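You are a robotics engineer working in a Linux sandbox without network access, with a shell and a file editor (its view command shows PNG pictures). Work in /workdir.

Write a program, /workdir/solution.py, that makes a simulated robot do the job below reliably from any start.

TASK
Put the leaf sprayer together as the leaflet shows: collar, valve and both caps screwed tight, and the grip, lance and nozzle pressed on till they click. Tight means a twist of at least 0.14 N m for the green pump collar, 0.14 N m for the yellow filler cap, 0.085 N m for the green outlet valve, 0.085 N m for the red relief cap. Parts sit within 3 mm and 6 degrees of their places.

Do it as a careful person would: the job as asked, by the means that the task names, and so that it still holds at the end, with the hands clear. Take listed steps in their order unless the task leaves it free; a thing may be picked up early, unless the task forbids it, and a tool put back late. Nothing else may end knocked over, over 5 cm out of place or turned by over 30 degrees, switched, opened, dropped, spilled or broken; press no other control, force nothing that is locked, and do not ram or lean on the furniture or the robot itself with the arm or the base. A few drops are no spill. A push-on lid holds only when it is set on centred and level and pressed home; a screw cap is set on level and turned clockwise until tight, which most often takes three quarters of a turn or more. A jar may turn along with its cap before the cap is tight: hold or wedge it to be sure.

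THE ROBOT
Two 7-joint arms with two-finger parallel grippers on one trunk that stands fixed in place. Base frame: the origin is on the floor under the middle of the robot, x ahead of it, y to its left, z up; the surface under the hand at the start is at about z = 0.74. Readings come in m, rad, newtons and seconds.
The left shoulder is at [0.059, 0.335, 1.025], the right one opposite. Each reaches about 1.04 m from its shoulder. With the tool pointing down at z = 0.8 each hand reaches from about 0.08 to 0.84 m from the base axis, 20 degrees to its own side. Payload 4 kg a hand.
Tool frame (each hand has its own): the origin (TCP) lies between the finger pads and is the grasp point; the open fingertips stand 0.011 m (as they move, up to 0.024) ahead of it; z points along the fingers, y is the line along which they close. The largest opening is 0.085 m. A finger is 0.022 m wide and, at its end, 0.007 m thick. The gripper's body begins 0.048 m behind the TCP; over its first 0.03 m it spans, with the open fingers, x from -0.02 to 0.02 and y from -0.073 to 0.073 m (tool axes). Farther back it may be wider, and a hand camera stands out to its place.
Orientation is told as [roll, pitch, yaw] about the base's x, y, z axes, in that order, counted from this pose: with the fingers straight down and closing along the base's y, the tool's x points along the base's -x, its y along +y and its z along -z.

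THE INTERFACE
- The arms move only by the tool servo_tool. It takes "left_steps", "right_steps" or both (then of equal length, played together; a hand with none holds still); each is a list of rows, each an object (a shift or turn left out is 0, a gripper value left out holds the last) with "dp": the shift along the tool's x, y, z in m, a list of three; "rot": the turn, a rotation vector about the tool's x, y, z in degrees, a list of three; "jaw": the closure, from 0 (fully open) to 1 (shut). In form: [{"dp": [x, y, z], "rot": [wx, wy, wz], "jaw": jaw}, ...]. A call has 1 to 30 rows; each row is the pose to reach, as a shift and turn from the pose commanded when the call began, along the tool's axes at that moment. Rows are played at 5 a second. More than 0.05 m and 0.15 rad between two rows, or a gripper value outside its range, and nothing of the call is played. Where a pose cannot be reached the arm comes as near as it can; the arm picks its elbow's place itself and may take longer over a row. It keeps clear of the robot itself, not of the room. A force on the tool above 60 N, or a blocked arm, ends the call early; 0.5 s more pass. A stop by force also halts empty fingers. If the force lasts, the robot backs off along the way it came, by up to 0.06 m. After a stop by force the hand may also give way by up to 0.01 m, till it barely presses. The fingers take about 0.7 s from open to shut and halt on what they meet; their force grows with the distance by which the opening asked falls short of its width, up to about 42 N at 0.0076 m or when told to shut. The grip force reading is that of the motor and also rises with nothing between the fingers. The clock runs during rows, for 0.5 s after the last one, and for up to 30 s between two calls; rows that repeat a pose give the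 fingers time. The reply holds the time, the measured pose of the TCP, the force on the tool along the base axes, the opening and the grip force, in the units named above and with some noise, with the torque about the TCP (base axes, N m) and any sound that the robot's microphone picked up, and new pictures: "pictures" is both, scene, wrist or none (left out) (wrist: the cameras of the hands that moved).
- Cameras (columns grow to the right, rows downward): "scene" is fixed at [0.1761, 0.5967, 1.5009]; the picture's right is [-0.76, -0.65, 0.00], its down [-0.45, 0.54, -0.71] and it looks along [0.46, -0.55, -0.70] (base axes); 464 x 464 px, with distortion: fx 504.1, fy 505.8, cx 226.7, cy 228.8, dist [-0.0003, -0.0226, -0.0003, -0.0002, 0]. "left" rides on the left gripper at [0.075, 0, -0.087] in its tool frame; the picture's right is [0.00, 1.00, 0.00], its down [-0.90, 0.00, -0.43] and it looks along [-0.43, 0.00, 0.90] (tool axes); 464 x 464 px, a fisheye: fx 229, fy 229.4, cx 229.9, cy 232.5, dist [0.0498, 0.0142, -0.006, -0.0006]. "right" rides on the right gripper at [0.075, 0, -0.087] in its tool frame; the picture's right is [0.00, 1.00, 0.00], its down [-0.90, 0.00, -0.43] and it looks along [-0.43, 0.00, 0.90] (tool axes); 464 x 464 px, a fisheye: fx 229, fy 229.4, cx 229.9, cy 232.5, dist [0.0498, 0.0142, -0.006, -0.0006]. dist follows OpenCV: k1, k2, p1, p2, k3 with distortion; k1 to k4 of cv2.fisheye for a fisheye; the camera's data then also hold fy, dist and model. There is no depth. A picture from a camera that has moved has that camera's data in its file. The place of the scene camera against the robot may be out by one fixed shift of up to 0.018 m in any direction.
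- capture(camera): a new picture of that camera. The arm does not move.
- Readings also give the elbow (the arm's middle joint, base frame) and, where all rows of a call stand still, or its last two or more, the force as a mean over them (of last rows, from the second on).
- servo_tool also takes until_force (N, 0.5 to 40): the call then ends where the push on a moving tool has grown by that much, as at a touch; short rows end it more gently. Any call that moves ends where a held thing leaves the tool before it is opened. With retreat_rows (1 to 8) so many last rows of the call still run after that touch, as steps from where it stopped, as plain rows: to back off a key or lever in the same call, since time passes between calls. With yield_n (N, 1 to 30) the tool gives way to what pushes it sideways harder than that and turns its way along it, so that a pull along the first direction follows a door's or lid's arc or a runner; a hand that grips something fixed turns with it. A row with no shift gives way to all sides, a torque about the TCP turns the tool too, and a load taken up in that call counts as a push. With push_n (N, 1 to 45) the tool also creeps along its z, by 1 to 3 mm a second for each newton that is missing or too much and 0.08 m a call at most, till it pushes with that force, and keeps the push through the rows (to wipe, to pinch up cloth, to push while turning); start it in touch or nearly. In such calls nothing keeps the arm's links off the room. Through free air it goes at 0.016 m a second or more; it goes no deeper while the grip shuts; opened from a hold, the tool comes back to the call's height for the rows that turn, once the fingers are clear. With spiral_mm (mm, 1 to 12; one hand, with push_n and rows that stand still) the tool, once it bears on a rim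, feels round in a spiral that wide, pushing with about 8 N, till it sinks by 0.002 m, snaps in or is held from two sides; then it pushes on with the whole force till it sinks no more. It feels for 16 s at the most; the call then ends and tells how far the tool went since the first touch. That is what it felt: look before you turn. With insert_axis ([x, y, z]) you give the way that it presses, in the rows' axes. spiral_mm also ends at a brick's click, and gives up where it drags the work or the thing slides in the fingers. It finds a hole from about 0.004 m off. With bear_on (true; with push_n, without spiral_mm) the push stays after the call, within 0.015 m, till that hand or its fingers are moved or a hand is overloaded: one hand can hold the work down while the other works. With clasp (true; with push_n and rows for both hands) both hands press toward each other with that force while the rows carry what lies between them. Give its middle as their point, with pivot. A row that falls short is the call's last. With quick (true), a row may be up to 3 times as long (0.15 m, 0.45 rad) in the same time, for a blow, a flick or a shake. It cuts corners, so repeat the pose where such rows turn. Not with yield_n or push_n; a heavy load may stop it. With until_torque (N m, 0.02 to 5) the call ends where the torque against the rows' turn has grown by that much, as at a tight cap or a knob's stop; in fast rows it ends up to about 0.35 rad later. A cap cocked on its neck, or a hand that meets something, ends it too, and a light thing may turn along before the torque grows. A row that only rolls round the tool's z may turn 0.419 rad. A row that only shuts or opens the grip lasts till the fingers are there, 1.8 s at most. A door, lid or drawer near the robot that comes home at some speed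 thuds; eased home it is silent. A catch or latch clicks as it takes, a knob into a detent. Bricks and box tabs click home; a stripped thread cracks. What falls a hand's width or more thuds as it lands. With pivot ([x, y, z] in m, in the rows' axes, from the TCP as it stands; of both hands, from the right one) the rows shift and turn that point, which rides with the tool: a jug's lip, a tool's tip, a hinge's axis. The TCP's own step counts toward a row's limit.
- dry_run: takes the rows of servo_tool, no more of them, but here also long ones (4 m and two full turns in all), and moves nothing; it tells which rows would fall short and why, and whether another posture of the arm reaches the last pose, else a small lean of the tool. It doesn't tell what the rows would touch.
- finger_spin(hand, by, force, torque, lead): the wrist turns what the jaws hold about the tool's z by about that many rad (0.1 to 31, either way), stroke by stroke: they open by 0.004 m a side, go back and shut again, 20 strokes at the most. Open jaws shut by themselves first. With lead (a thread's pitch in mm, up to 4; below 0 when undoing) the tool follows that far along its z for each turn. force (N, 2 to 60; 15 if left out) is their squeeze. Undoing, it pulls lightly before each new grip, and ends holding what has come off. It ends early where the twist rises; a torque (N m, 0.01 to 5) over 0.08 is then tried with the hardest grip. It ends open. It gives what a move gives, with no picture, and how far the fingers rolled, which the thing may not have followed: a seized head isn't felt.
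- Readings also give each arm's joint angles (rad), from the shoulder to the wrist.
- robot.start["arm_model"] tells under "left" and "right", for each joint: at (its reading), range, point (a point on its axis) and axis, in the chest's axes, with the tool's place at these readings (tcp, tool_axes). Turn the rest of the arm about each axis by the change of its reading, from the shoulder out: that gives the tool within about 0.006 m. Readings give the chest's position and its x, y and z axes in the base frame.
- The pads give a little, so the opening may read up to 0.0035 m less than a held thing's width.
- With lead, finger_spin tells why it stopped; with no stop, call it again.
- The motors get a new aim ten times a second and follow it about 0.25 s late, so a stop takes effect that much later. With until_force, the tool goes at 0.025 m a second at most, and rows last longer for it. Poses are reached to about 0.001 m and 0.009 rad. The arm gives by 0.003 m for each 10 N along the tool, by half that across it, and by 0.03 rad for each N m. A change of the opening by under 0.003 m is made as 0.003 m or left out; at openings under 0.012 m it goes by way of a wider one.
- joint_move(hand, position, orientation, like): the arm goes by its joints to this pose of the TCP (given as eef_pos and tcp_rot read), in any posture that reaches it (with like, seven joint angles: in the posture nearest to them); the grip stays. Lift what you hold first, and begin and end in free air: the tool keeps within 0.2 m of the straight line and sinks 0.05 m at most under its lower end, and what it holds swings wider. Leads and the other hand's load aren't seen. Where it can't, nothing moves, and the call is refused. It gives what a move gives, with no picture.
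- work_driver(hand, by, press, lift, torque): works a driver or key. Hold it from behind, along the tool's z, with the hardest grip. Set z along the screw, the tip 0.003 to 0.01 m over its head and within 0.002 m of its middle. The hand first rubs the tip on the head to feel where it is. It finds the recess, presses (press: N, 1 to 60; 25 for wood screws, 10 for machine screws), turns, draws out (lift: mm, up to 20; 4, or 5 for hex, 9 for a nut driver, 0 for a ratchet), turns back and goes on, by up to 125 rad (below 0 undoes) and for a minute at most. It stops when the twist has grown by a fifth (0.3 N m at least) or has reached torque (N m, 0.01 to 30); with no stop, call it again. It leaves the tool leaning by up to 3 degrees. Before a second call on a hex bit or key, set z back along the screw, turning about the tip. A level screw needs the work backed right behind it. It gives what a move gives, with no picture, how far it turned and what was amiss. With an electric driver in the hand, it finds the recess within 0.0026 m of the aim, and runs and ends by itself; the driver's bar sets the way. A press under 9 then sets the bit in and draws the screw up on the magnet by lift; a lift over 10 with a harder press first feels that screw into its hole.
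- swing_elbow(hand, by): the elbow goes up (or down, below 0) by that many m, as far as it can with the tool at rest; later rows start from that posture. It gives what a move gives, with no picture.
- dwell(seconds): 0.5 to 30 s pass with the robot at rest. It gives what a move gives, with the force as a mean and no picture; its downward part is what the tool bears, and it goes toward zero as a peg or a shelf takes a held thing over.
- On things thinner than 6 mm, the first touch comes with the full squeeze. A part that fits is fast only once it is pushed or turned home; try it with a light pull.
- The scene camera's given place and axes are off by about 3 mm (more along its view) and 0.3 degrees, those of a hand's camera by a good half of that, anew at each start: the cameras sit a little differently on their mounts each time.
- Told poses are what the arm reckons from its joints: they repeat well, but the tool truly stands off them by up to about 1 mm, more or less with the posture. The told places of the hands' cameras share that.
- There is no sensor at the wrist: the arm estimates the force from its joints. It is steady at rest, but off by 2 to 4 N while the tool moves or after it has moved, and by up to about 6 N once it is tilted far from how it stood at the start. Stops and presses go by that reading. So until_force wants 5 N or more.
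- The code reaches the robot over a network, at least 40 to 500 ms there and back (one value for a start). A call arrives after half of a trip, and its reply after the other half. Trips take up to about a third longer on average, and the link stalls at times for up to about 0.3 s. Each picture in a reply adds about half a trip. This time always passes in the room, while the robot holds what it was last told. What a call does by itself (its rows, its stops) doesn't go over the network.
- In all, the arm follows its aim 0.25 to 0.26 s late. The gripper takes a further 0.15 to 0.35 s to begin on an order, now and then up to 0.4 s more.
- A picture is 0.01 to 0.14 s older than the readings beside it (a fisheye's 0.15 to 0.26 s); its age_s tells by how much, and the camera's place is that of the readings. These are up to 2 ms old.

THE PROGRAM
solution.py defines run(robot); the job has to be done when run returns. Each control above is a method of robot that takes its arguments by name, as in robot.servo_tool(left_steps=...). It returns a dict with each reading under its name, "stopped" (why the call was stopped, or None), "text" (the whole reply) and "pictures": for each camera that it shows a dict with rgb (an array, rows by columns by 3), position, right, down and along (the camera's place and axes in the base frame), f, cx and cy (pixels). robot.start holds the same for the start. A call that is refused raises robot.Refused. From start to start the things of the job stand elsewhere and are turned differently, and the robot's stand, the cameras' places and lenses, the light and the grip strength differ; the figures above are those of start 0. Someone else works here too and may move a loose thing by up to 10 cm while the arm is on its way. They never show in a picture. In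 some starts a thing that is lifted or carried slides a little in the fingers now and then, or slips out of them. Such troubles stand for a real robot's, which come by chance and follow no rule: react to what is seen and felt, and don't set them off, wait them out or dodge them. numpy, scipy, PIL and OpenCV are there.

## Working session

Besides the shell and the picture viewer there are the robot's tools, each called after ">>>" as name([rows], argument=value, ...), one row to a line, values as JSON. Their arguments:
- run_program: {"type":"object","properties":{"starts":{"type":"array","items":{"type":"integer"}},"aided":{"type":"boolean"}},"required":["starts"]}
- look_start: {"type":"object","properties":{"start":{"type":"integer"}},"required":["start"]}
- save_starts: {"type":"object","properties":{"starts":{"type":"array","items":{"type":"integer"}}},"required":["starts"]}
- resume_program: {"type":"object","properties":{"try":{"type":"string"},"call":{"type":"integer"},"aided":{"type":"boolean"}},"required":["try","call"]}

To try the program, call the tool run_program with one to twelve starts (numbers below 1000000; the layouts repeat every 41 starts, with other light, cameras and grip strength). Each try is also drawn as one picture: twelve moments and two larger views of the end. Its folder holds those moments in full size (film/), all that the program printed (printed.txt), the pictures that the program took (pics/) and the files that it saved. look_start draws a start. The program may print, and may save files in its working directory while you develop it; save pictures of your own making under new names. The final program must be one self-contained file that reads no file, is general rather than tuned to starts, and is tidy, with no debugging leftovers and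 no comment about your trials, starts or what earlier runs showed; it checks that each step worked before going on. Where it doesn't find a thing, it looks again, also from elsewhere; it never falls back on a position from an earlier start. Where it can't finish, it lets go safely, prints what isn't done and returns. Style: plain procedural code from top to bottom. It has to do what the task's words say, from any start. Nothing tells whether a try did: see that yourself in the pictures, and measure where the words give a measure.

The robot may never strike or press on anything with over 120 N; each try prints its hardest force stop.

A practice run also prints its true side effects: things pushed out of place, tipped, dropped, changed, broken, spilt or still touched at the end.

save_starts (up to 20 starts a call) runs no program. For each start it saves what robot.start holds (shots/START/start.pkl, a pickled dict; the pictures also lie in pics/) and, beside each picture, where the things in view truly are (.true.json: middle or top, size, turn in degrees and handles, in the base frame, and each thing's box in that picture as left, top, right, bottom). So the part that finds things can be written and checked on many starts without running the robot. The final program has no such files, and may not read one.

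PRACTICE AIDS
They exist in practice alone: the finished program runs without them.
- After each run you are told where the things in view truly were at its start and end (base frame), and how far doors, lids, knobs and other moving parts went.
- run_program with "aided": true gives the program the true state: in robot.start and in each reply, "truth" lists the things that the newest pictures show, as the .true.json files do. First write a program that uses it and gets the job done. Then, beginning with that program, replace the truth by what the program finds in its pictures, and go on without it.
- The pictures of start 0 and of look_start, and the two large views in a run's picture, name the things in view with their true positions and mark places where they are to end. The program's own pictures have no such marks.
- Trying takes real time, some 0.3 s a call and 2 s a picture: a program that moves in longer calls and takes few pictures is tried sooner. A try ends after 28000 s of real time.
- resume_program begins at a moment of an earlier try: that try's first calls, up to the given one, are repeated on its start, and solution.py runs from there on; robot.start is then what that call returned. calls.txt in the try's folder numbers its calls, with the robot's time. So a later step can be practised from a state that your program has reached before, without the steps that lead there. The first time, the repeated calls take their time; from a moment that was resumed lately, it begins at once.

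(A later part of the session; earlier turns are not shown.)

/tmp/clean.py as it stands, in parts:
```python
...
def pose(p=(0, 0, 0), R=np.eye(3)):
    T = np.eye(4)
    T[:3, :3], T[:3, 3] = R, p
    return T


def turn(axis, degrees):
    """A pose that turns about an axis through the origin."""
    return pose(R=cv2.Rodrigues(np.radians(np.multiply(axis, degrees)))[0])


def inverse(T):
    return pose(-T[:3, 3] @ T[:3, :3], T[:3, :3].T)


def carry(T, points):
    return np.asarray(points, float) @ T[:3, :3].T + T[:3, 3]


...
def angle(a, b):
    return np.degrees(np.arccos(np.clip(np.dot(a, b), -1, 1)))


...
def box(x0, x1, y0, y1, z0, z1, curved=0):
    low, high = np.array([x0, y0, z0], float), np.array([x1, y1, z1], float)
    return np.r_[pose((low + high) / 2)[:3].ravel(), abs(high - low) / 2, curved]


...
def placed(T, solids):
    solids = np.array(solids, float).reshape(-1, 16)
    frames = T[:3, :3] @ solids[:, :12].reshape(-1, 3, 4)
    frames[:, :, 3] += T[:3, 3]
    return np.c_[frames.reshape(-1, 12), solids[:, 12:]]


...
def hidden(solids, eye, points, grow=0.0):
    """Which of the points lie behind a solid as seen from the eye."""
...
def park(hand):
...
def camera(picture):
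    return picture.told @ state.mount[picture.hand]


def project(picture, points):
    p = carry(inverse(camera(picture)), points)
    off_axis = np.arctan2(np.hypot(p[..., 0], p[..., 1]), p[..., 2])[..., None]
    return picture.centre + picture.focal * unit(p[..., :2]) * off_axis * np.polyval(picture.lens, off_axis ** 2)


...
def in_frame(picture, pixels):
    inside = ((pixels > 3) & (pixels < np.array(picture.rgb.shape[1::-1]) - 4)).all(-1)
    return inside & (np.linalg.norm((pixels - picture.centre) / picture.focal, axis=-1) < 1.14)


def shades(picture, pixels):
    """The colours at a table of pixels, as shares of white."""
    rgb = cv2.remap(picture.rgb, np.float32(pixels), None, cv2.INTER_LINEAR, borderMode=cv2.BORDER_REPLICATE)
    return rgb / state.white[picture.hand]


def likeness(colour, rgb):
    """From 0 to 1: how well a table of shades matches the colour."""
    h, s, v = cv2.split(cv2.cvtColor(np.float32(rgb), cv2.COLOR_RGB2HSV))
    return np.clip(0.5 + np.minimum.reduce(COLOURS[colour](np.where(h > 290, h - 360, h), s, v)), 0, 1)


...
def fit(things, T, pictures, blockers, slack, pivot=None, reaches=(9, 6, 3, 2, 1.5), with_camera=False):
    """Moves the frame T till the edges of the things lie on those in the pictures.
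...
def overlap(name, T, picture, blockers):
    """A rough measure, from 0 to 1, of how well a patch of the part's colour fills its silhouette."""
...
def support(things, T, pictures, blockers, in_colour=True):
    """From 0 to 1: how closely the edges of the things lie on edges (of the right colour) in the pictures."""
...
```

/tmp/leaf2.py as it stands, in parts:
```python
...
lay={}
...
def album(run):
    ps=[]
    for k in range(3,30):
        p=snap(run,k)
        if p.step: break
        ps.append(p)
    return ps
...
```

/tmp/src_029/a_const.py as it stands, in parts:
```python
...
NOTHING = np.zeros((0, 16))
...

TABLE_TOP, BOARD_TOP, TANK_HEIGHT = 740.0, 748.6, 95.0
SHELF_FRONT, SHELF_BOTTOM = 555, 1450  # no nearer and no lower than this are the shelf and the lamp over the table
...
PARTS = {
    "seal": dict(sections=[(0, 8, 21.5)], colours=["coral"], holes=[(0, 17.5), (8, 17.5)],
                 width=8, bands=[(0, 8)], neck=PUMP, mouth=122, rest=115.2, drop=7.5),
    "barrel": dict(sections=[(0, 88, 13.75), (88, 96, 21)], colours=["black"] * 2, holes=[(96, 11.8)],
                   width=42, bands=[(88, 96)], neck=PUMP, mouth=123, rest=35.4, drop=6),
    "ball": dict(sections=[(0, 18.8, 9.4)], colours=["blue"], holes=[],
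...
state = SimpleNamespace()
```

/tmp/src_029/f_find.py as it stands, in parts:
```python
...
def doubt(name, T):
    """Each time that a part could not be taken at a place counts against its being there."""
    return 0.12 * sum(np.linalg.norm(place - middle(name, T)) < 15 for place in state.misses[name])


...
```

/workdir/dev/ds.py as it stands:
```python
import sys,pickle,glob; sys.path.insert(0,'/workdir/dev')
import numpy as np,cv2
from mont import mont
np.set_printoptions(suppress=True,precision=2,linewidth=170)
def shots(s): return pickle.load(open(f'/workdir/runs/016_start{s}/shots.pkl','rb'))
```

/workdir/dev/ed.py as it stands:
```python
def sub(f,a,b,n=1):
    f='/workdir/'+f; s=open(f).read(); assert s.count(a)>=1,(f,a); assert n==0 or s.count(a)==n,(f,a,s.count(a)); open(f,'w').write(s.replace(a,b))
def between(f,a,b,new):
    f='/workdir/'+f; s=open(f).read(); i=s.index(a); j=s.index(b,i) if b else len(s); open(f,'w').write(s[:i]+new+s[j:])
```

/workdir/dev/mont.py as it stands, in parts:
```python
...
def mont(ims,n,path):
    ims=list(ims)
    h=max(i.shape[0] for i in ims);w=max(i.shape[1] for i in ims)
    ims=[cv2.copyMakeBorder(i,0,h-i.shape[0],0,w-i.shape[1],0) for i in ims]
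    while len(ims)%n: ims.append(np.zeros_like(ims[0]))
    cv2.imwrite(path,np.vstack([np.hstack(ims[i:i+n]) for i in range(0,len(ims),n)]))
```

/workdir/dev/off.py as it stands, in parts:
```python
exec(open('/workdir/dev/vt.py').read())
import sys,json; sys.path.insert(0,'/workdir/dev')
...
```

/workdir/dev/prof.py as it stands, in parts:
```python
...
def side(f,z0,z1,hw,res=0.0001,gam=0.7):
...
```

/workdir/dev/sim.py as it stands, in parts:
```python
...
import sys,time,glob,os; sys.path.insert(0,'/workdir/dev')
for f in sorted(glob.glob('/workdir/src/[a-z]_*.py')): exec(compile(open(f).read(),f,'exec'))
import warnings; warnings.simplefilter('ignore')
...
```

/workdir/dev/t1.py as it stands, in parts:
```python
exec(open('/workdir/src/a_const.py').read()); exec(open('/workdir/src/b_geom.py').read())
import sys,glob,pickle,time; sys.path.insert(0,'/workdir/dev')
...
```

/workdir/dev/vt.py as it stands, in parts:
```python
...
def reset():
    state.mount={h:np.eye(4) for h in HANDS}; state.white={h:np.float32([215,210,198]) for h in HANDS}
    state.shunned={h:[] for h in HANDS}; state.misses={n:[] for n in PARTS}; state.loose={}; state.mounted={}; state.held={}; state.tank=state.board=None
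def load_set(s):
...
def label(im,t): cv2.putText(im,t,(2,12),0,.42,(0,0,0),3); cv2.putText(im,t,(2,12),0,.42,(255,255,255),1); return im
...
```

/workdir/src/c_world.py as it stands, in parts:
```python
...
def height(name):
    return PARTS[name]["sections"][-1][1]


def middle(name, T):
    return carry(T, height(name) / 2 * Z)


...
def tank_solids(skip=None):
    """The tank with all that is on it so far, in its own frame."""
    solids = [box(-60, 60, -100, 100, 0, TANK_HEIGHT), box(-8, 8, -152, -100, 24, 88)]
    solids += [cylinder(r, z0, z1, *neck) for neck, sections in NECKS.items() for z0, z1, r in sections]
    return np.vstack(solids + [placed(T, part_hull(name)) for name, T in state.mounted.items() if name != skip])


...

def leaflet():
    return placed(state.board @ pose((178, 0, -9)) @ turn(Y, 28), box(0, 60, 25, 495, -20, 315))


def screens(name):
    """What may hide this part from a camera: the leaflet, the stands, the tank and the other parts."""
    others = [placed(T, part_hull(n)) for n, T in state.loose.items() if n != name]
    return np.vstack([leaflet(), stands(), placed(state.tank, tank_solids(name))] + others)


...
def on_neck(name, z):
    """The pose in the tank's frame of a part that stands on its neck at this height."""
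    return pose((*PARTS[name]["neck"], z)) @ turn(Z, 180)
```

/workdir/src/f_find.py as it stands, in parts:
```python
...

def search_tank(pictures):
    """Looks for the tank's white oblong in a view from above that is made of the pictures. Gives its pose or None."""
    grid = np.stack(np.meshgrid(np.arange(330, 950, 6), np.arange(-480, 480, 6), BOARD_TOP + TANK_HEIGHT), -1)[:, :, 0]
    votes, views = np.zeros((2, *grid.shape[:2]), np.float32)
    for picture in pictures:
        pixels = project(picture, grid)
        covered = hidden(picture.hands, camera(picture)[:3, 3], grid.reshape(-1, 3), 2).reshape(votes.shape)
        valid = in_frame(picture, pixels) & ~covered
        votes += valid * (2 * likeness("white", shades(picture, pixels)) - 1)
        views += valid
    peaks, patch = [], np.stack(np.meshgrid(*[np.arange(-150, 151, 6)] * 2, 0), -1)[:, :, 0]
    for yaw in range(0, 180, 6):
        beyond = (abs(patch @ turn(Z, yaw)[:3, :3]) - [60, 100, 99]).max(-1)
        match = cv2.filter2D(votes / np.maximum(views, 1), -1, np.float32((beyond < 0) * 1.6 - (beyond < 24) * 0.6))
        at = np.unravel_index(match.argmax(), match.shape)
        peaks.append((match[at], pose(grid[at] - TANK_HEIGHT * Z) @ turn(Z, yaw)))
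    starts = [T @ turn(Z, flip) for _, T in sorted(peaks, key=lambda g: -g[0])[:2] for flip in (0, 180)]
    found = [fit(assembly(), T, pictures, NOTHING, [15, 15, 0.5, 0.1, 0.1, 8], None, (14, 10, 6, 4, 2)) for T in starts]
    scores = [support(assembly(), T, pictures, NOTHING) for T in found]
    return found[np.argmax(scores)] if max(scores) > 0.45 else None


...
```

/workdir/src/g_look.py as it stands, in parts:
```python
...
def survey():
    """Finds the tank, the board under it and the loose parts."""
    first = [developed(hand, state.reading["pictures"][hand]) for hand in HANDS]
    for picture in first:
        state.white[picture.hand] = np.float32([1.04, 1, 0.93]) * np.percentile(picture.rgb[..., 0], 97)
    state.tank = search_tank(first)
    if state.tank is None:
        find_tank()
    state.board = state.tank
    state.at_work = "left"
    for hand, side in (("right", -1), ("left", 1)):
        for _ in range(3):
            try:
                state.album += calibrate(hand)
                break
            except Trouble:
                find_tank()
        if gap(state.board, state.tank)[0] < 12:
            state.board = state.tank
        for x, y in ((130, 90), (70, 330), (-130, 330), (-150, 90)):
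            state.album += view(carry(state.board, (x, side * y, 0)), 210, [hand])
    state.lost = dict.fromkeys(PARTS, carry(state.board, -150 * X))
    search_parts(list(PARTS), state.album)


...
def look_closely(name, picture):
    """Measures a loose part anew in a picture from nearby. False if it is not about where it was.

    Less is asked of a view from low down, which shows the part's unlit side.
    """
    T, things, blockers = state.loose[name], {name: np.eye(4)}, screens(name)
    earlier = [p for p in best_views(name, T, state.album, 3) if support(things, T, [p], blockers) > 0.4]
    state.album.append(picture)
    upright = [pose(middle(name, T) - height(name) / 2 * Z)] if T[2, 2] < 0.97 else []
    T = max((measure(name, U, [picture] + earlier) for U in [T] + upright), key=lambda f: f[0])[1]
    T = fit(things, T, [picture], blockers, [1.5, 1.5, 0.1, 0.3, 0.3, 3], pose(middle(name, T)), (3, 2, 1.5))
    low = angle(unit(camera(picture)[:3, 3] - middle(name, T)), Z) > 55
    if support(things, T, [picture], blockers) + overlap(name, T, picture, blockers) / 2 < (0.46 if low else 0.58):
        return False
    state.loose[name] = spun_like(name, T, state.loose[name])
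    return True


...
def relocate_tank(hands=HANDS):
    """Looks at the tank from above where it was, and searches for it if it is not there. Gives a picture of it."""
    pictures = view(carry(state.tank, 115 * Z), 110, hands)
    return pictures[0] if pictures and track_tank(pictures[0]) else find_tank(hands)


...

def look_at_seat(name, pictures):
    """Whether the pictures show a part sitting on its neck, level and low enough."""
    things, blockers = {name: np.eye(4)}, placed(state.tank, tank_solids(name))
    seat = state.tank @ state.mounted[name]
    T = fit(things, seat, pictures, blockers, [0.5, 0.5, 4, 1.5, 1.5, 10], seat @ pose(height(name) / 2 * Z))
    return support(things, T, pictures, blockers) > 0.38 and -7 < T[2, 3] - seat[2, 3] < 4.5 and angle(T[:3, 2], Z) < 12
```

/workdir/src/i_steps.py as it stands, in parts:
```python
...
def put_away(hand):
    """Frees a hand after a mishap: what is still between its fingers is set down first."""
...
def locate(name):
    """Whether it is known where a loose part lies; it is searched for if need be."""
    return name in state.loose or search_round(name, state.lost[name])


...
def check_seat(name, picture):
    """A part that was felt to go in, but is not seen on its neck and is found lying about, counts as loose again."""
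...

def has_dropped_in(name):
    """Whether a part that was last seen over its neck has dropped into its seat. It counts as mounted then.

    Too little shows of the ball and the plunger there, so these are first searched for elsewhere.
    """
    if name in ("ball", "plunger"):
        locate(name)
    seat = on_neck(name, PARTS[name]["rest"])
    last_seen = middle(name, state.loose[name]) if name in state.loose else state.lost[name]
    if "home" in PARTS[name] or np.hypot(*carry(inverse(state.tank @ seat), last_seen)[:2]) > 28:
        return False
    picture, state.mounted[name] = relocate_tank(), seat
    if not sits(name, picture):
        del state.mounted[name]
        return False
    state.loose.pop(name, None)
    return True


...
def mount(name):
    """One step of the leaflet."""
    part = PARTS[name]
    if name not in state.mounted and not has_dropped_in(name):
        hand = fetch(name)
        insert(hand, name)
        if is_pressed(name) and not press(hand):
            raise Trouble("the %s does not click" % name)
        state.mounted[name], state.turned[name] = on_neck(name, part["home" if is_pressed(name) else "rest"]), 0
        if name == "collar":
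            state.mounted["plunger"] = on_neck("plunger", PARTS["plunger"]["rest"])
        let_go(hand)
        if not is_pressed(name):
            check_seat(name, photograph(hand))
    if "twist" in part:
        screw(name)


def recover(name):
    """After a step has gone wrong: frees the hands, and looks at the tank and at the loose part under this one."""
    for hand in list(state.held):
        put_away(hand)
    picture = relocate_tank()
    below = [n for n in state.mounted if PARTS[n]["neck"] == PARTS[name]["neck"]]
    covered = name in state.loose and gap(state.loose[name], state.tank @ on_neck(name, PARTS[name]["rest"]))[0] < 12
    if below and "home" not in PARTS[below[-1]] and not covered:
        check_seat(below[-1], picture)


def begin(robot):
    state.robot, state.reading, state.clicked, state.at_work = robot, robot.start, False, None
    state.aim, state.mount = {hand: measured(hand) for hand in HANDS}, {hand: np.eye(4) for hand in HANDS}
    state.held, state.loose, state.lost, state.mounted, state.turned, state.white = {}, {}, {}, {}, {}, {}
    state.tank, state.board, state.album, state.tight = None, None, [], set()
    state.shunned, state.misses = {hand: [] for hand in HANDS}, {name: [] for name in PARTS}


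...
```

View /tmp/m.png

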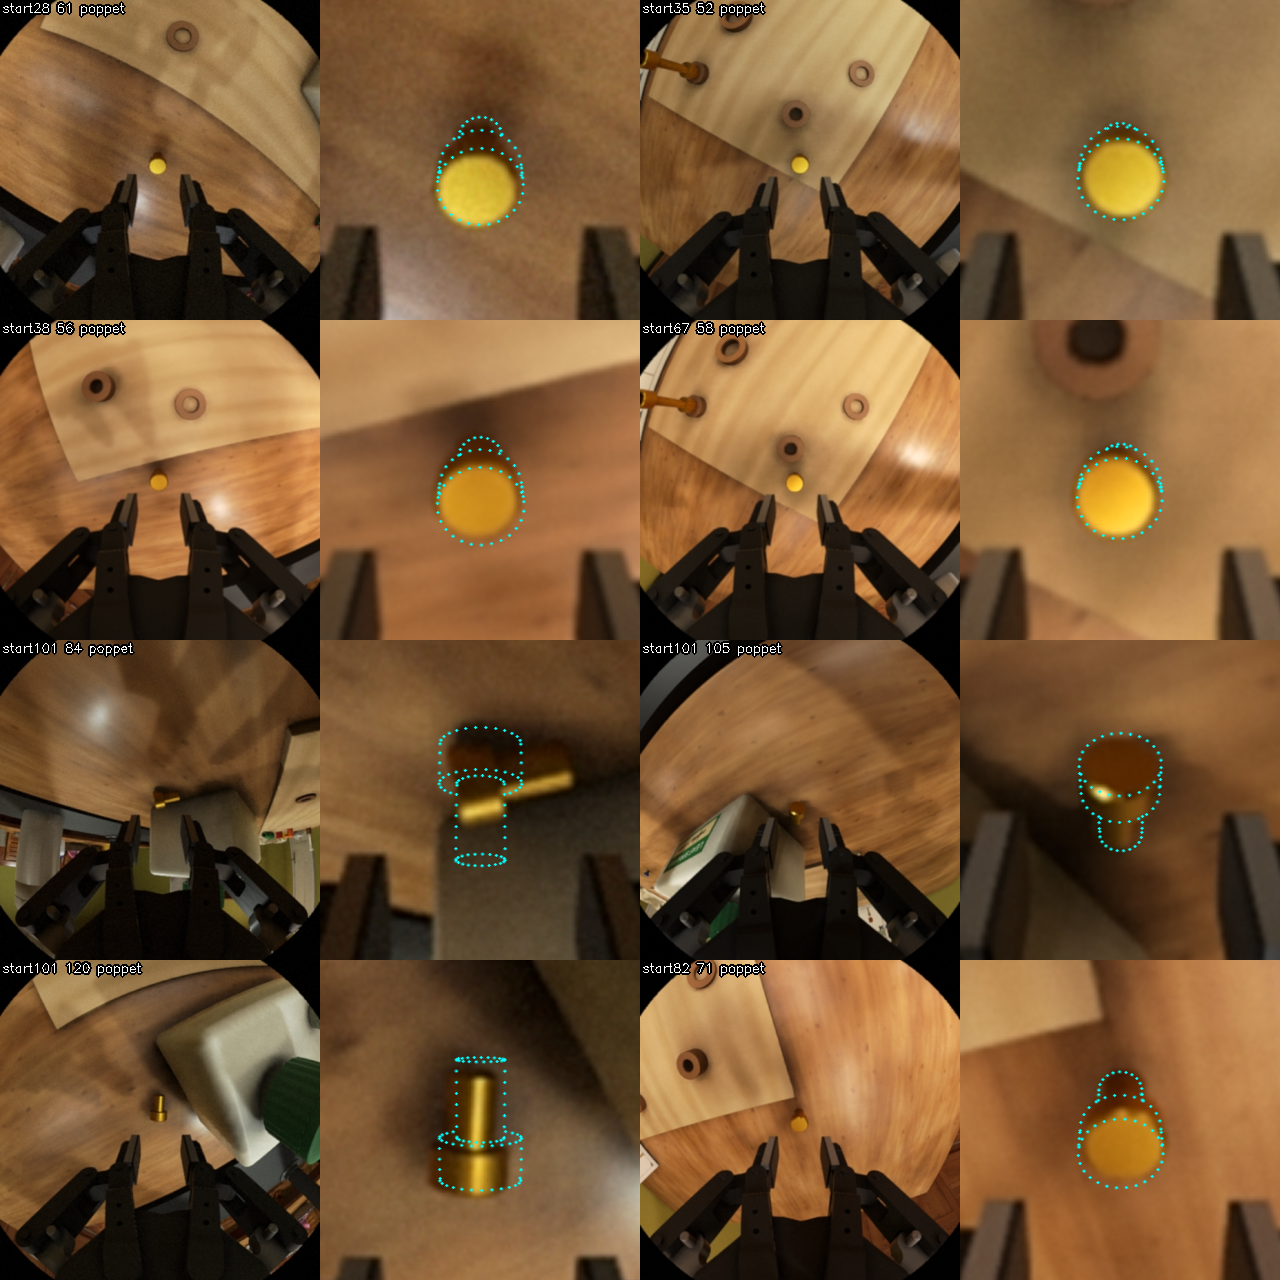

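```bash
cd /workdir; export OMP_NUM_THREADS=1 OPENBLAS_NUM_THREADS=1; cp -r src /tmp/src_030; cat > /tmp/e.py <<'E'
exec(open('/workdir/dev/ed.py').read())
between('src/f_find.py','def search_tank(pictures):','    starts = [T @ turn(Z, flip)','''def whiteness(pictures, grid, blockers=NOTHING):
    """From -1 to 1 for a table of points: how white the pictures show them. 0 for a point that none shows."""
    votes, views = np.zeros((2, *grid.shape[:2]), np.float32)
    for picture in pictures:
        pixels, solids = project(picture, grid), np.vstack([picture.hands, blockers])
        covered = hidden(solids, camera(picture)[:3, 3], grid.reshape(-1, 3), 2).reshape(votes.shape)
        valid = in_frame(picture, pixels) & ~covered
        votes += valid * (2 * likeness("white", shades(picture, pixels)) - 1)
        views += valid
    return votes / np.maximum(views, 1)


def search_leaflet(pictures):
    """Looks for the white sheet behind the board. Gives how far it reaches to the right and to the left."""
    sideways = np.arange(-450, 750, 5)
    grid = np.stack(np.meshgrid(0, sideways, np.arange(50, 200, 10)), -1)[:, 0]
    white = whiteness(pictures, carry(leaflet_plane(), grid), placed(state.tank, tank_solids())).mean(1)
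    centre = sideways[np.convolve(white, np.ones(LEAFLET_WIDTH // 5), "same").argmax()]
    return centre - LEAFLET_WIDTH / 2 - 15, centre + LEAFLET_WIDTH / 2 + 15


def search_tank(pictures):
    """Looks for the tank's white oblong in a view from above that is made of the pictures. Gives its pose or None."""
    grid = np.stack(np.meshgrid(np.arange(330, 950, 6), np.arange(-480, 480, 6), BOARD_TOP + TANK_HEIGHT), -1)[:, :, 0]
    white, peaks = whiteness(pictures, grid), []
    patch = np.stack(np.meshgrid(*[np.arange(-150, 151, 6)] * 2, 0), -1)[:, :, 0]
    for yaw in range(0, 180, 6):
        beyond = (abs(patch @ turn(Z, yaw)[:3, :3]) - [60, 100, 99]).max(-1)
        match = cv2.filter2D(white, -1, np.float32((beyond < 0) * 1.6 - (beyond < 24) * 0.6))
        at = np.unravel_index(match.argmax(), match.shape)
        peaks.append((match[at], pose(grid[at] - TANK_HEIGHT * Z) @ turn(Z, yaw)))
''')
between('src/c_world.py','def leaflet():','def screens(name):','''def leaflet_plane():
    return state.board @ pose((178, 0, -9)) @ turn(Y, 28)


def leaflet():
    return placed(leaflet_plane(), box(0, 60, *state.leaflet, -20, 315))


''')
sub('src/a_const.py','TABLE_TOP, BOARD_TOP, TANK_HEIGHT = 740.0, 748.6, 95.0','TABLE_TOP, BOARD_TOP, TANK_HEIGHT, LEAFLET_WIDTH = 740.0, 748.6, 95.0, 425')
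sub('src/g_look.py','''"""Finds the tank, the board under it and the loose parts."""''','''"""Finds the tank, the board under it, the leaflet and the loose parts."""''')
sub('src/g_look.py','''    state.board = state.tank
    state.at_work = "left"
''','''    state.board, state.leaflet, state.at_work = state.tank, (-150, 600), "left"
''')
sub('src/g_look.py','''    state.lost = dict.fromkeys(PARTS, carry(state.board, -150 * X))
''','''    state.leaflet, state.lost = search_leaflet(state.album), dict.fromkeys(PARTS, carry(state.board, -150 * X))
''')
sub('src/g_look.py','''    Less is asked of a view from low down, which shows the part's unlit side.
''','''    Less is asked of a view from low down, which shows the part's unlit side, and of a part that has been found
    again where it was given up before: it may glare from here.
''')
sub('src/g_look.py','''    if support(things, T, [picture], blockers) + overlap(name, T, picture, blockers) / 2 < (0.46 if low else 0.58):
''','''    score = support(things, T, [picture], blockers) + overlap(name, T, picture, blockers) / 2
    if score < (0.46 if low else 0.58) - 2 * doubt(name, state.loose[name]):
''')
between('src/g_look.py','def look_at_seat(name, pictures):',None,'''def look_at_seat(name, pictures):
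    """Whether the pictures show a part sitting on its neck: centred, level and low enough."""
    things, blockers = {name: np.eye(4)}, placed(state.tank, tank_solids(name))
    seat = state.tank @ state.mounted[name]
    T = fit(things, seat, pictures, blockers, [0.5, 0.5, 4, 1.5, 1.5, 10], seat @ pose(height(name) / 2 * Z))
    x, y, z = middle(name, T) - middle(name, seat)
    in_place = np.hypot(x, y) < 3 and -7 < z < 4.5 and angle(T[:3, 2], Z) < 12
    return in_place and support(things, T, pictures, blockers) > 0.38
''')
between('src/i_steps.py','def has_dropped_in(name):','    picture, state.mounted[name] = relocate_tank(), seat','''def is_over_neck(name):
    """Whether a loose part was last seen over its neck."""
    last_seen = middle(name, state.loose[name]) if name in state.loose else state.lost[name]
    return np.hypot(*(carry(inverse(state.tank), last_seen)[:2] - PARTS[name]["neck"])) < 28


def has_dropped_in(name):
    """Whether a part that got away over its neck has dropped into its seat. It counts as mounted then.

    Too little shows of the ball and the plunger there, so these are first searched for elsewhere.
    """
    if name in ("ball", "plunger"):
        locate(name)
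    if "home" in PARTS[name] or not is_over_neck(name):
        return False
''')
sub('src/i_steps.py','picture, state.mounted[name] = relocate_tank(), seat','picture, state.mounted[name] = relocate_tank(), on_neck(name, PARTS[name]["rest"])')
sub('src/i_steps.py','if name not in state.mounted and not has_dropped_in(name):','if name not in state.mounted:')
between('src/i_steps.py','def recover(name):','def begin(robot):','''def recover(name):
    """After a step has gone wrong: frees the hands, and looks at the tank, this part and the loose one under it."""
    for hand in list(state.held):
        put_away(hand)
    relocate_tank()
    if name in state.mounted or has_dropped_in(name):
        return
    below = [n for n in state.mounted if PARTS[n]["neck"] == PARTS[name]["neck"]]
    if below and "home" not in PARTS[below[-1]] and locate(name) and not is_over_neck(name):
        check_seat(below[-1], relocate_tank())


''')
E
python /tmp/e.py; cat > /tmp/leaf3.py <<'E'
exec(open('/tmp/leaf2.py').read().split("if __name__")[0])
ims=[]
state.leaflet=(0,1)
for n,run in sorted(lay.items()):
    ps=album(run); a,b=search_leaflet(ps); print(n,a,b,end=' | ')
    F=leaflet_plane()
    g=np.stack(np.meshgrid(0,np.arange(600,-200,-2.5),np.arange(340,-40,-2.5),indexing='ij'),-1)[0].transpose(1,0,2)
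    W=carry(F,g); acc=np.zeros((*g.shape[:2],3)); wt=np.zeros(g.shape[:2])
    for p in ps:
        px=project(p,W); eye=camera(p)[:3,3]
        ok=in_frame(p,px)&~hidden(np.vstack([p.hands,placed(state.tank,tank_solids())]),eye,W.reshape(-1,3),3).reshape(wt.shape)
        w=ok*(np.abs((W-eye)@F[:3,0])/np.linalg.norm(W-eye,axis=-1)**3*1e4)**3
        acc+=w[...,None]*shades(p,px); wt+=w
    im=np.uint8(np.clip(acc/(wt[...,None]+1e-12)*210,0,255))[:,:,::-1].copy()
    cv2.rectangle(im,(int((600-b)/2.5),int((340-315)/2.5)),(int((600-a)/2.5),int(340/2.5)),(255,255,0),1)
    ims.append(label(im,'%d'%n))
mont(ims,5,'/tmp/m.png')
E
python /tmp/leaf3.py
```

```text
40 [18]
0 32.5 487.5 | 1 17.5 472.5 | 2 37.5 492.5 | 3 37.5 492.5 | 4 -32.5 422.5 | 5 32.5 487.5 | 6 32.5 487.5 | 7 32.5 487.5 | 8 7.5 462.5 | 9 27.5 482.5 | 10 27.5 482.5 | 11 27.5 482.5 | 12 52.5 507.5 | 13 -2.5 452.5 | 14 32.5 487.5 | 15 32.5 487.5 | 16 32.5 487.5 | 17 32.5 487.5 | 19 47.5 502.5 | 20 37.5 492.5 | 21 32.5 487.5 | 22 37.5 492.5 | 23 -17.5 437.5 | 24 32.5 487.5 | 25 32.5 487.5 | 26 32.5 487.5 | 27 32.5 487.5 | 28 32.5 487.5 | 29 12.5 467.5 | 30 7.5 462.5 | 31 27.5 482.5 | 32 17.5 472.5 | 33 32.5 487.5 | 34 17.5 472.5 | 35 22.5 477.5 | 36 37.5 492.5 | 37 22.5 477.5 | 38 -82.5 372.5 | 39 52.5 507.5 | 40 37.5 492.5 | 
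```

View /tmp/m.png

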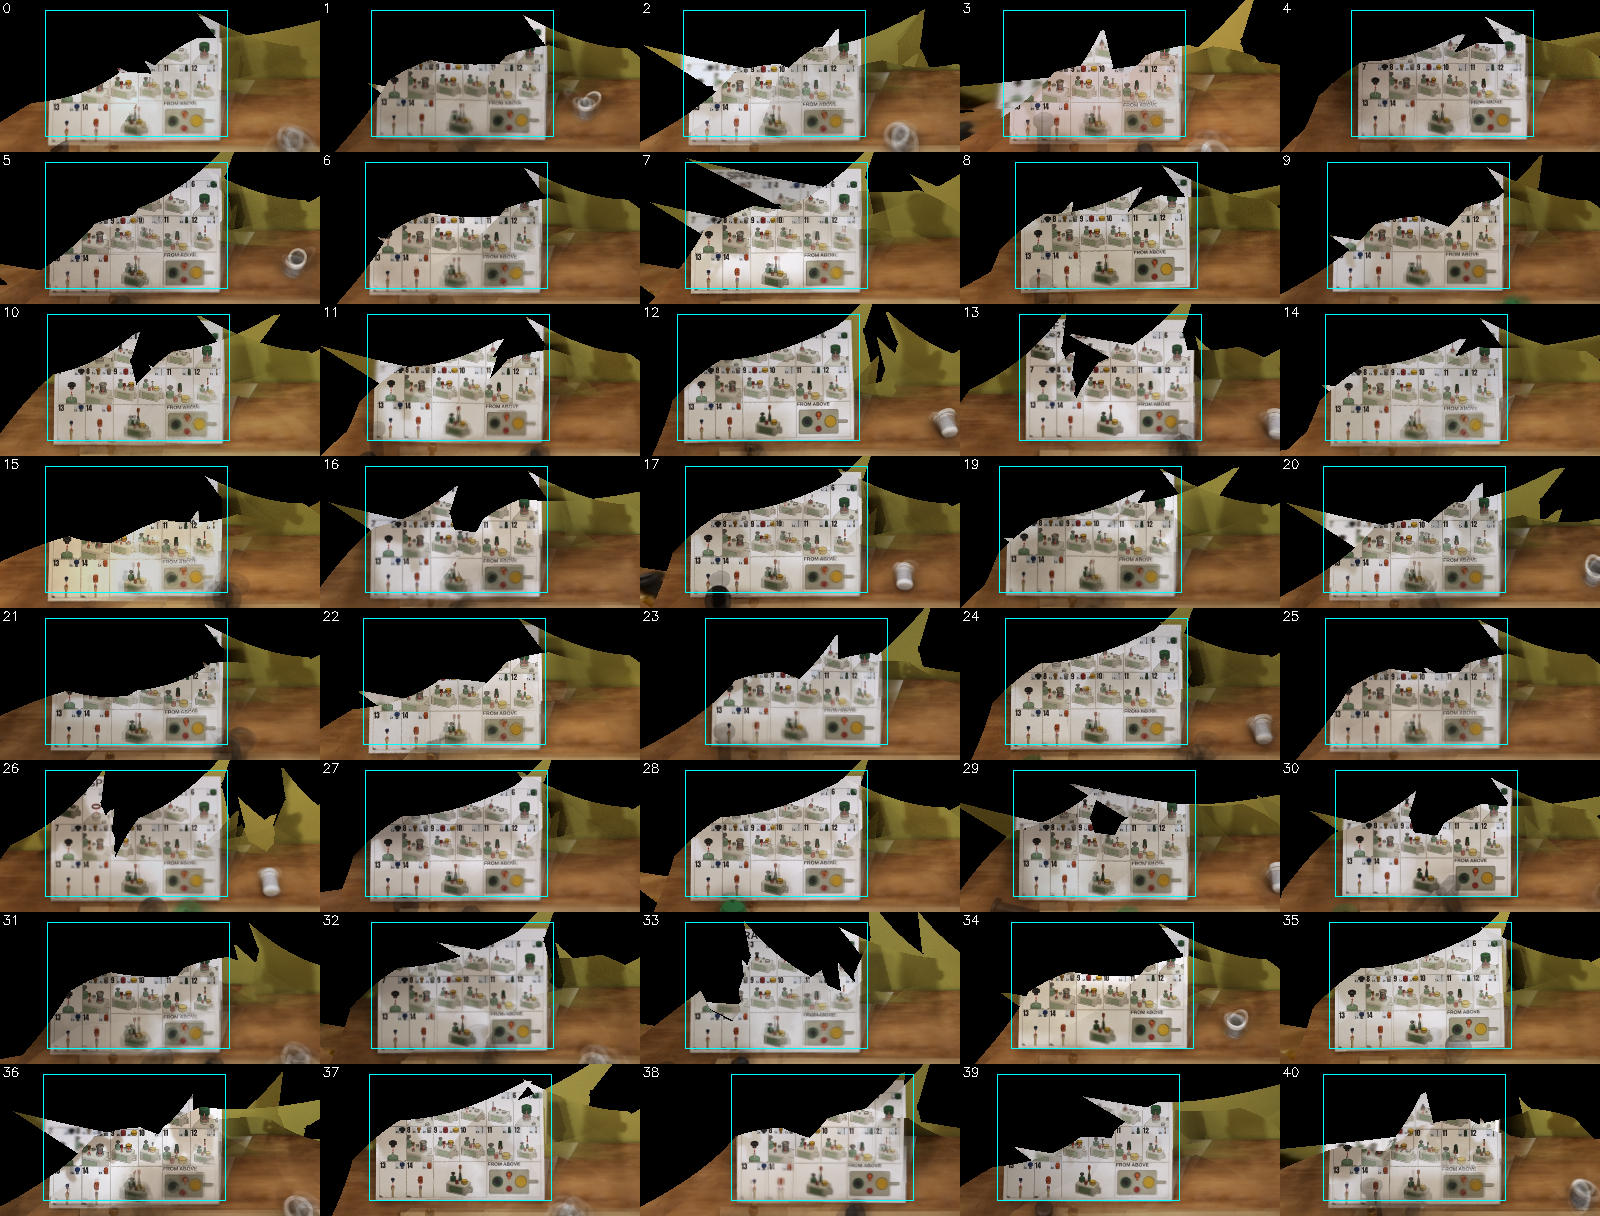

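```bash
cd /workdir; export OMP_NUM_THREADS=1 OPENBLAS_NUM_THREADS=1; cat > /tmp/e.py <<'E'
exec(open('/workdir/dev/ed.py').read())
sub('src/c_world.py','''def leaflet():
    return placed(leaflet_plane(), box(0, 60, *state.leaflet, -20, 315))
''','''def leaflet():
    """The leaning sheet and the prop behind it."""
    return np.vstack([placed(leaflet_plane(), box(0, 60, *state.leaflet, -20, 315)),
                      placed(state.board, box(255, 330, *state.leaflet, -9, 135))])
''')
E
python /tmp/e.py; sed -n 30,80p dev/sim.py
```

```text
                assert g[0]<50 and (g[1]<8.59 or g[1]<24 and angle(T[:3,2],s.T[h][:3,2])<.01 and g[0]<.01),g
                if opening(h)<PARTS[s.name or 'ball']['width']+1 and s.pushing and h not in state.held:
                    s.turned+=wrapped(heading(s.T[h][:3,1])-heading(T[:3,1])); s.r[h+'_ft_torque']=[0,0,max(0,s.turned-720)*.013]
                else: s.r[h+'_ft_torque']=[0,0,0]
                if 'jaw' in r: s.r[h+'_grip_width']=((s.w if sys._getframe(3).f_code.co_name=='take' else PARTS[s.name]['width']) if r['jaw']==1 else FULL_OPENING*(1-r['jaw']))/1000
                s.put(h,T); s.r['time']+=.2
                if zc is not None and (inverse(state.tank)@T@state.held[h][1])[2,3]<zc+1: s.r['stopped']='force'; break
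                if 'until_torque' in k and s.r[h+'_ft_torque'][2]>k['until_torque']+t0: s.r['stopped']='torque'; s.r['text']="row's line"; break
        s.r['time']+=.7; return s.r
    def joint_move(s,hand,position,orientation,like): s.put(hand,pose(np.array(position)*1000,Rotation.from_euler('xyz',orientation).as_matrix())@DOWNWARD,like); s.jm+=1; s.r['time']+=8; return s.r
    def swing_elbow(s,**k): return s.r
    def dwell(s,**k): return s.r
def photograph(hand): return SimpleNamespace(hand=hand,told=measured(hand)@pose(CAMERA))
def track_tank(*p): return True
def tank_follows(h,a,d): return min(d,max(0,F.turned-720))
def look_closely(n,p):
    T=state.loose[n]
    if n in F.moved:
        c=middle(n,T); way=min(resting_ways(n),key=lambda w:abs(w[0]-angle(T[:3,2],Z))); state.loose[n]=at_rest(n,way,np.r_[c[:2],floor_under(c)],heading(T[:3,2]),79*(way[0]>0)); F.moved.remove(n)
    return True
def look_in_hand(h,p,m): return True
def look_at_rod(p): state.mounted['plunger']=on_neck('plunger',57.9)@turn(Z,rng.uniform(0,360))@turn(Y,6); return True
def look_at_seat(n,p): return True
def search_round(n,p): return False
def pushing(hand,T,n): return T
_sd=set_down
def set_down(h,t): F.moved.append(state.held[h][0]); F.notes.append('stage '+state.held[h][0]); _sd(h,t)
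_mount=mount
def mount(n): F.name=n; F.turned=0; _mount(n)
_take=take
_las=look_at_spout
def fit(th,T,*a,**k): return [measured(h)@H for h,(n,H) in state.held.items()][0]@turn(Z,rng.normal()*2.5)
def support(*a): return 1
def take(n,pl):
    if n=='nozzle': F.notes.append('nozzle %s lean %d'%(pl.hand,slant(pl.grasp)))
    if slant(pl.grasp)>30 and n not in('valve','nozzle'): F.notes.append('%s lean %d'%(n,slant(pl.grasp)))
    F.w=pl.width; _take(n,pl)
_ps=plan_stroke
def plan_stroke(n):
    r=_ps(n); F.notes.append('%s:%s'%(n[0],r and (round(slant(r.grasp)),r.span))); return r
def survey():
    t=TR.truth(N); state.tank=state.board=pose(np.array([*t['sprayer tank']['centre'][:2],0])*1000+[0,25.5,BOARD_TOP]); park('left'); park('right'); state.at_work='left'
    for n,tn in TRUE.items():
        if tn not in t: F.notes.append('unseen '+n); c=carry(state.tank,(136,-110,0)); tilt=0
        else: c=np.array(t[tn]['centre'])*1000; tilt=0 if n=='ball' else t[tn]['tilt']
        way=min(resting_ways(n),key=lambda w:abs(w[0]-tilt)); 
        for k in range(30):
            T=at_rest(n,way,np.r_[c[:2],floor_under(c)],rng.uniform(0,360),rng.choice([79,-79]))
            if not way[0] or clearance(obstacles(n)[1:],carry(T,part_skin(n)),2)>-1: break
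        state.loose[n]=T
for a in sys.argv[1:]:
```

```bash
cd /workdir; export OMP_NUM_THREADS=1 OPENBLAS_NUM_THREADS=1; python - <<'E'
exec(open('/workdir/dev/ed.py').read())
sub('dev/sim.py',"[0,25.5,BOARD_TOP]); park('left')","[0,25.5,BOARD_TOP]); a={1:17,4:-32,8:7,13:-2,23:-17,29:12,30:7,38:-82,12:52,39:52,32:17,34:17}.get(N%41,32); state.leaflet=(a,a+455); state.lost=dict.fromkeys(PARTS,carry(state.board,-150*X)); park('left')")
sub('dev/vt.py',"state.tank=state.board=None","state.tank=state.board=None; state.leaflet=(25,495); state.tight=set()")
E
(timeout 560 python dev/sim.py 1 4 8 13 23 34 > /tmp/s1.txt 2>&1 & timeout 560 python dev/sim.py 29 30 38 12 18 2 > /tmp/s2.txt 2>&1; wait); cat /tmp/s1.txt /tmp/s2.txt | cut -c1-260
```

```text
== start 1
Trouble: the nozzle cannot be set down in this grasp
Trouble: the nozzle cannot be set down in this grasp
Trouble: the nozzle is not to be seen
Trouble: the nozzle is not to be seen
Trouble: the nozzle is not to be seen
Trouble: the nozzle is not to be seen
Trouble: the nozzle is not to be seen
Trouble: the nozzle is not to be seen
Trouble: the nozzle is not to be seen
Trouble: the nozzle is not to be seen
Not done: nozzle
  tank [610.  -49.5] cpu 40 sim 648 jm 0 ['unseen grip', 'seal HIT -3.1', 'c:(0, 320)', 'red cap lean 56', 'r:(0, 100)', 'y:(0, 320)', 'v:(0, 310)', 'nozzle right lean 90']
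== start 4
The sprayer is put together.
  tank [610.  -49.5] cpu 30 sim 638 jm 0 ['c:(0, 320)', 'r:(0, 100)', 'y:(0, 320)', 'v:(0, 310)', 'nozzle right lean 80']
== start 8
The sprayer is put together.
  tank [610.  -49.5] cpu 29 sim 648 jm 0 ['c:(0, 320)', 'strainer lean 80', 'r:(0, 100)', 'y:(0, 320)', 'v:(0, 310)', 'nozzle right lean 90']
== start 13
The sprayer is put together.
  tank [660.  -99.5] cpu 47 sim 699 jm 0 ['seal HIT -2.8', 'c:(0, 310)', 'strainer lean 80', 'r:(0, 100)', 'y:(0, 310)', 'v:(4, 160)', 'nozzle right lean 68', 'stage nozzle', 'nozzle right lean 7']
== start 23
The sprayer is put together.
  tank [660.    0.5] cpu 27 sim 656 jm 0 ['None LIMIT [-0.09  0.38  0.    1.45 -0.    1.32  3.1 ] 556', 'c:(0, 310)', 'r:(0, 100)', 'y:(0, 310)', 'v:(16, 120)', 'nozzle right lean 68']
== start 34
The sprayer is put together.
  tank [610.  -49.5] cpu 30 sim 639 jm 1 ['barrel lean 56', 'c:(0, 320)', 'r:(0, 100)', 'y:(0, 320)', 'v:(0, 310)', 'nozzle right lean 56']
== start 29
The sprayer is put together.
  tank [610.   50.5] cpu 43 sim 659 jm 1 ['seal HIT -2.8', 'barrel lean 68', 'c:(0, 320)', 'strainer lean 56', 'r:(0, 100)', 'y:(0, 320)', 'v:(0, 310)', 'nozzle left lean 90']
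== start 30
The sprayer is put together.
  tank [610.   50.5] cpu 31 sim 641 jm 0 ['None LIMIT [ 0.06  0.22  0.    1.45 -0.    1.47  3.08] 554', 'c:(0, 320)', 'r:(0, 100)', 'y:(0, 320)', 'v:(0, 310)', 'nozzle left lean 90']
== start 38
The sprayer is put together.
  tank [660.    0.5] cpu 27 sim 658 jm 0 ['None LIMIT [0.08 0.22 0.   1.54 0.   1.38 3.06] 534', 'c:(0, 310)', 'r:(0, 100)', 'y:(0, 310)', 'v:(16, 120)', 'nozzle right lean 80']
== start 12
The sprayer is put together.
  tank [660.  -99.5] cpu 28 sim 663 jm 0 ['c:(0, 310)', 'strainer lean 56', 'r:(0, 100)', 'y:(0, 310)', 'v:(4, 160)', 'nozzle right lean 7']
== start 18
The sprayer is put together.
  tank [610.  -49.5] cpu 63 sim 693 jm 0 ['None LIMIT [0.07 0.22 0.   1.46 0.   1.46 3.07] 552', 'seal HIT -3.1', 'c:(0, 320)', 'r:(0, 100)', 'y:(0, 320)', 'v:(0, 310)', 'filter lean 135', 'stage filter', 'filter lean 90', 'nozzle right lean 90', 'stage nozzle
== start 2
The sprayer is put together.
  tank [660.   50.5] cpu 27 sim 657 jm 1 ['c:(0, 320)', 'r:(0, 100)', 'y:(0, 320)', 'v:(8, 130)', 'nozzle left lean 90']
```

```bash
cd /workdir; export OMP_NUM_THREADS=1 OPENBLAS_NUM_THREADS=1; sed "s#/workdir/src/#/tmp/src_029/#" dev/sim.py > /tmp/sim_old.py; sed -n 80,100p dev/sim.py; timeout 300 python /tmp/sim_old.py 1 2>&1 | cut -c1-200 | uniq; grep -c "cannot be set down" runs/02[1-9]*/printed.txt runs/030*/printed.txt | grep -v ":0"
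```

```text
for a in sys.argv[1:]:
    N=int(a)%100; rng=np.random.default_rng(int(a)); t=time.time(); F=Fake(N); F.moved=[]; print('== start',a,flush=True); run(F)
    notes=[x for i,x in enumerate(F.notes) if i==0 or x[:12]!=F.notes[i-1][:12] or 'lean' in x]
    print('  tank',state.tank[:2,3],'cpu %.0f sim %.0f jm %d'%(time.time()-t,F.r['time'],F.jm),notes,flush=True)
== start 1
Trouble: the nozzle cannot be set down in this grasp
Trouble: the nozzle is not to be seen
Not done: nozzle
  tank [610.  -49.5] cpu 36 sim 650 jm 0 ['unseen grip', 'seal HIT -3.1', 'c:(0, 320)', 'red cap lean 56', 'r:(0, 100)', 'y:(0, 320)', 'v:(0, 310)', 'nozzle right lean 90']
runs/022_start30/printed.txt:1
runs/022_start31/printed.txt:1
runs/022_start35/printed.txt:2
runs/022_start38/printed.txt:1
runs/023_start35/printed.txt:3
runs/025_start67/printed.txt:2
runs/027_start104/printed.txt:1
runs/027_start108/printed.txt:1
runs/027_start111/printed.txt:5
runs/027_start112/printed.txt:2
```

```bash
cd /workdir; cat src/[a-z]_*.py dev/log.py dev/over.py > solution.py; python -c "import ast;ast.parse(open('solution.py').read())"; awk 'length>120' src/*.py
```

```text
(no output)
```

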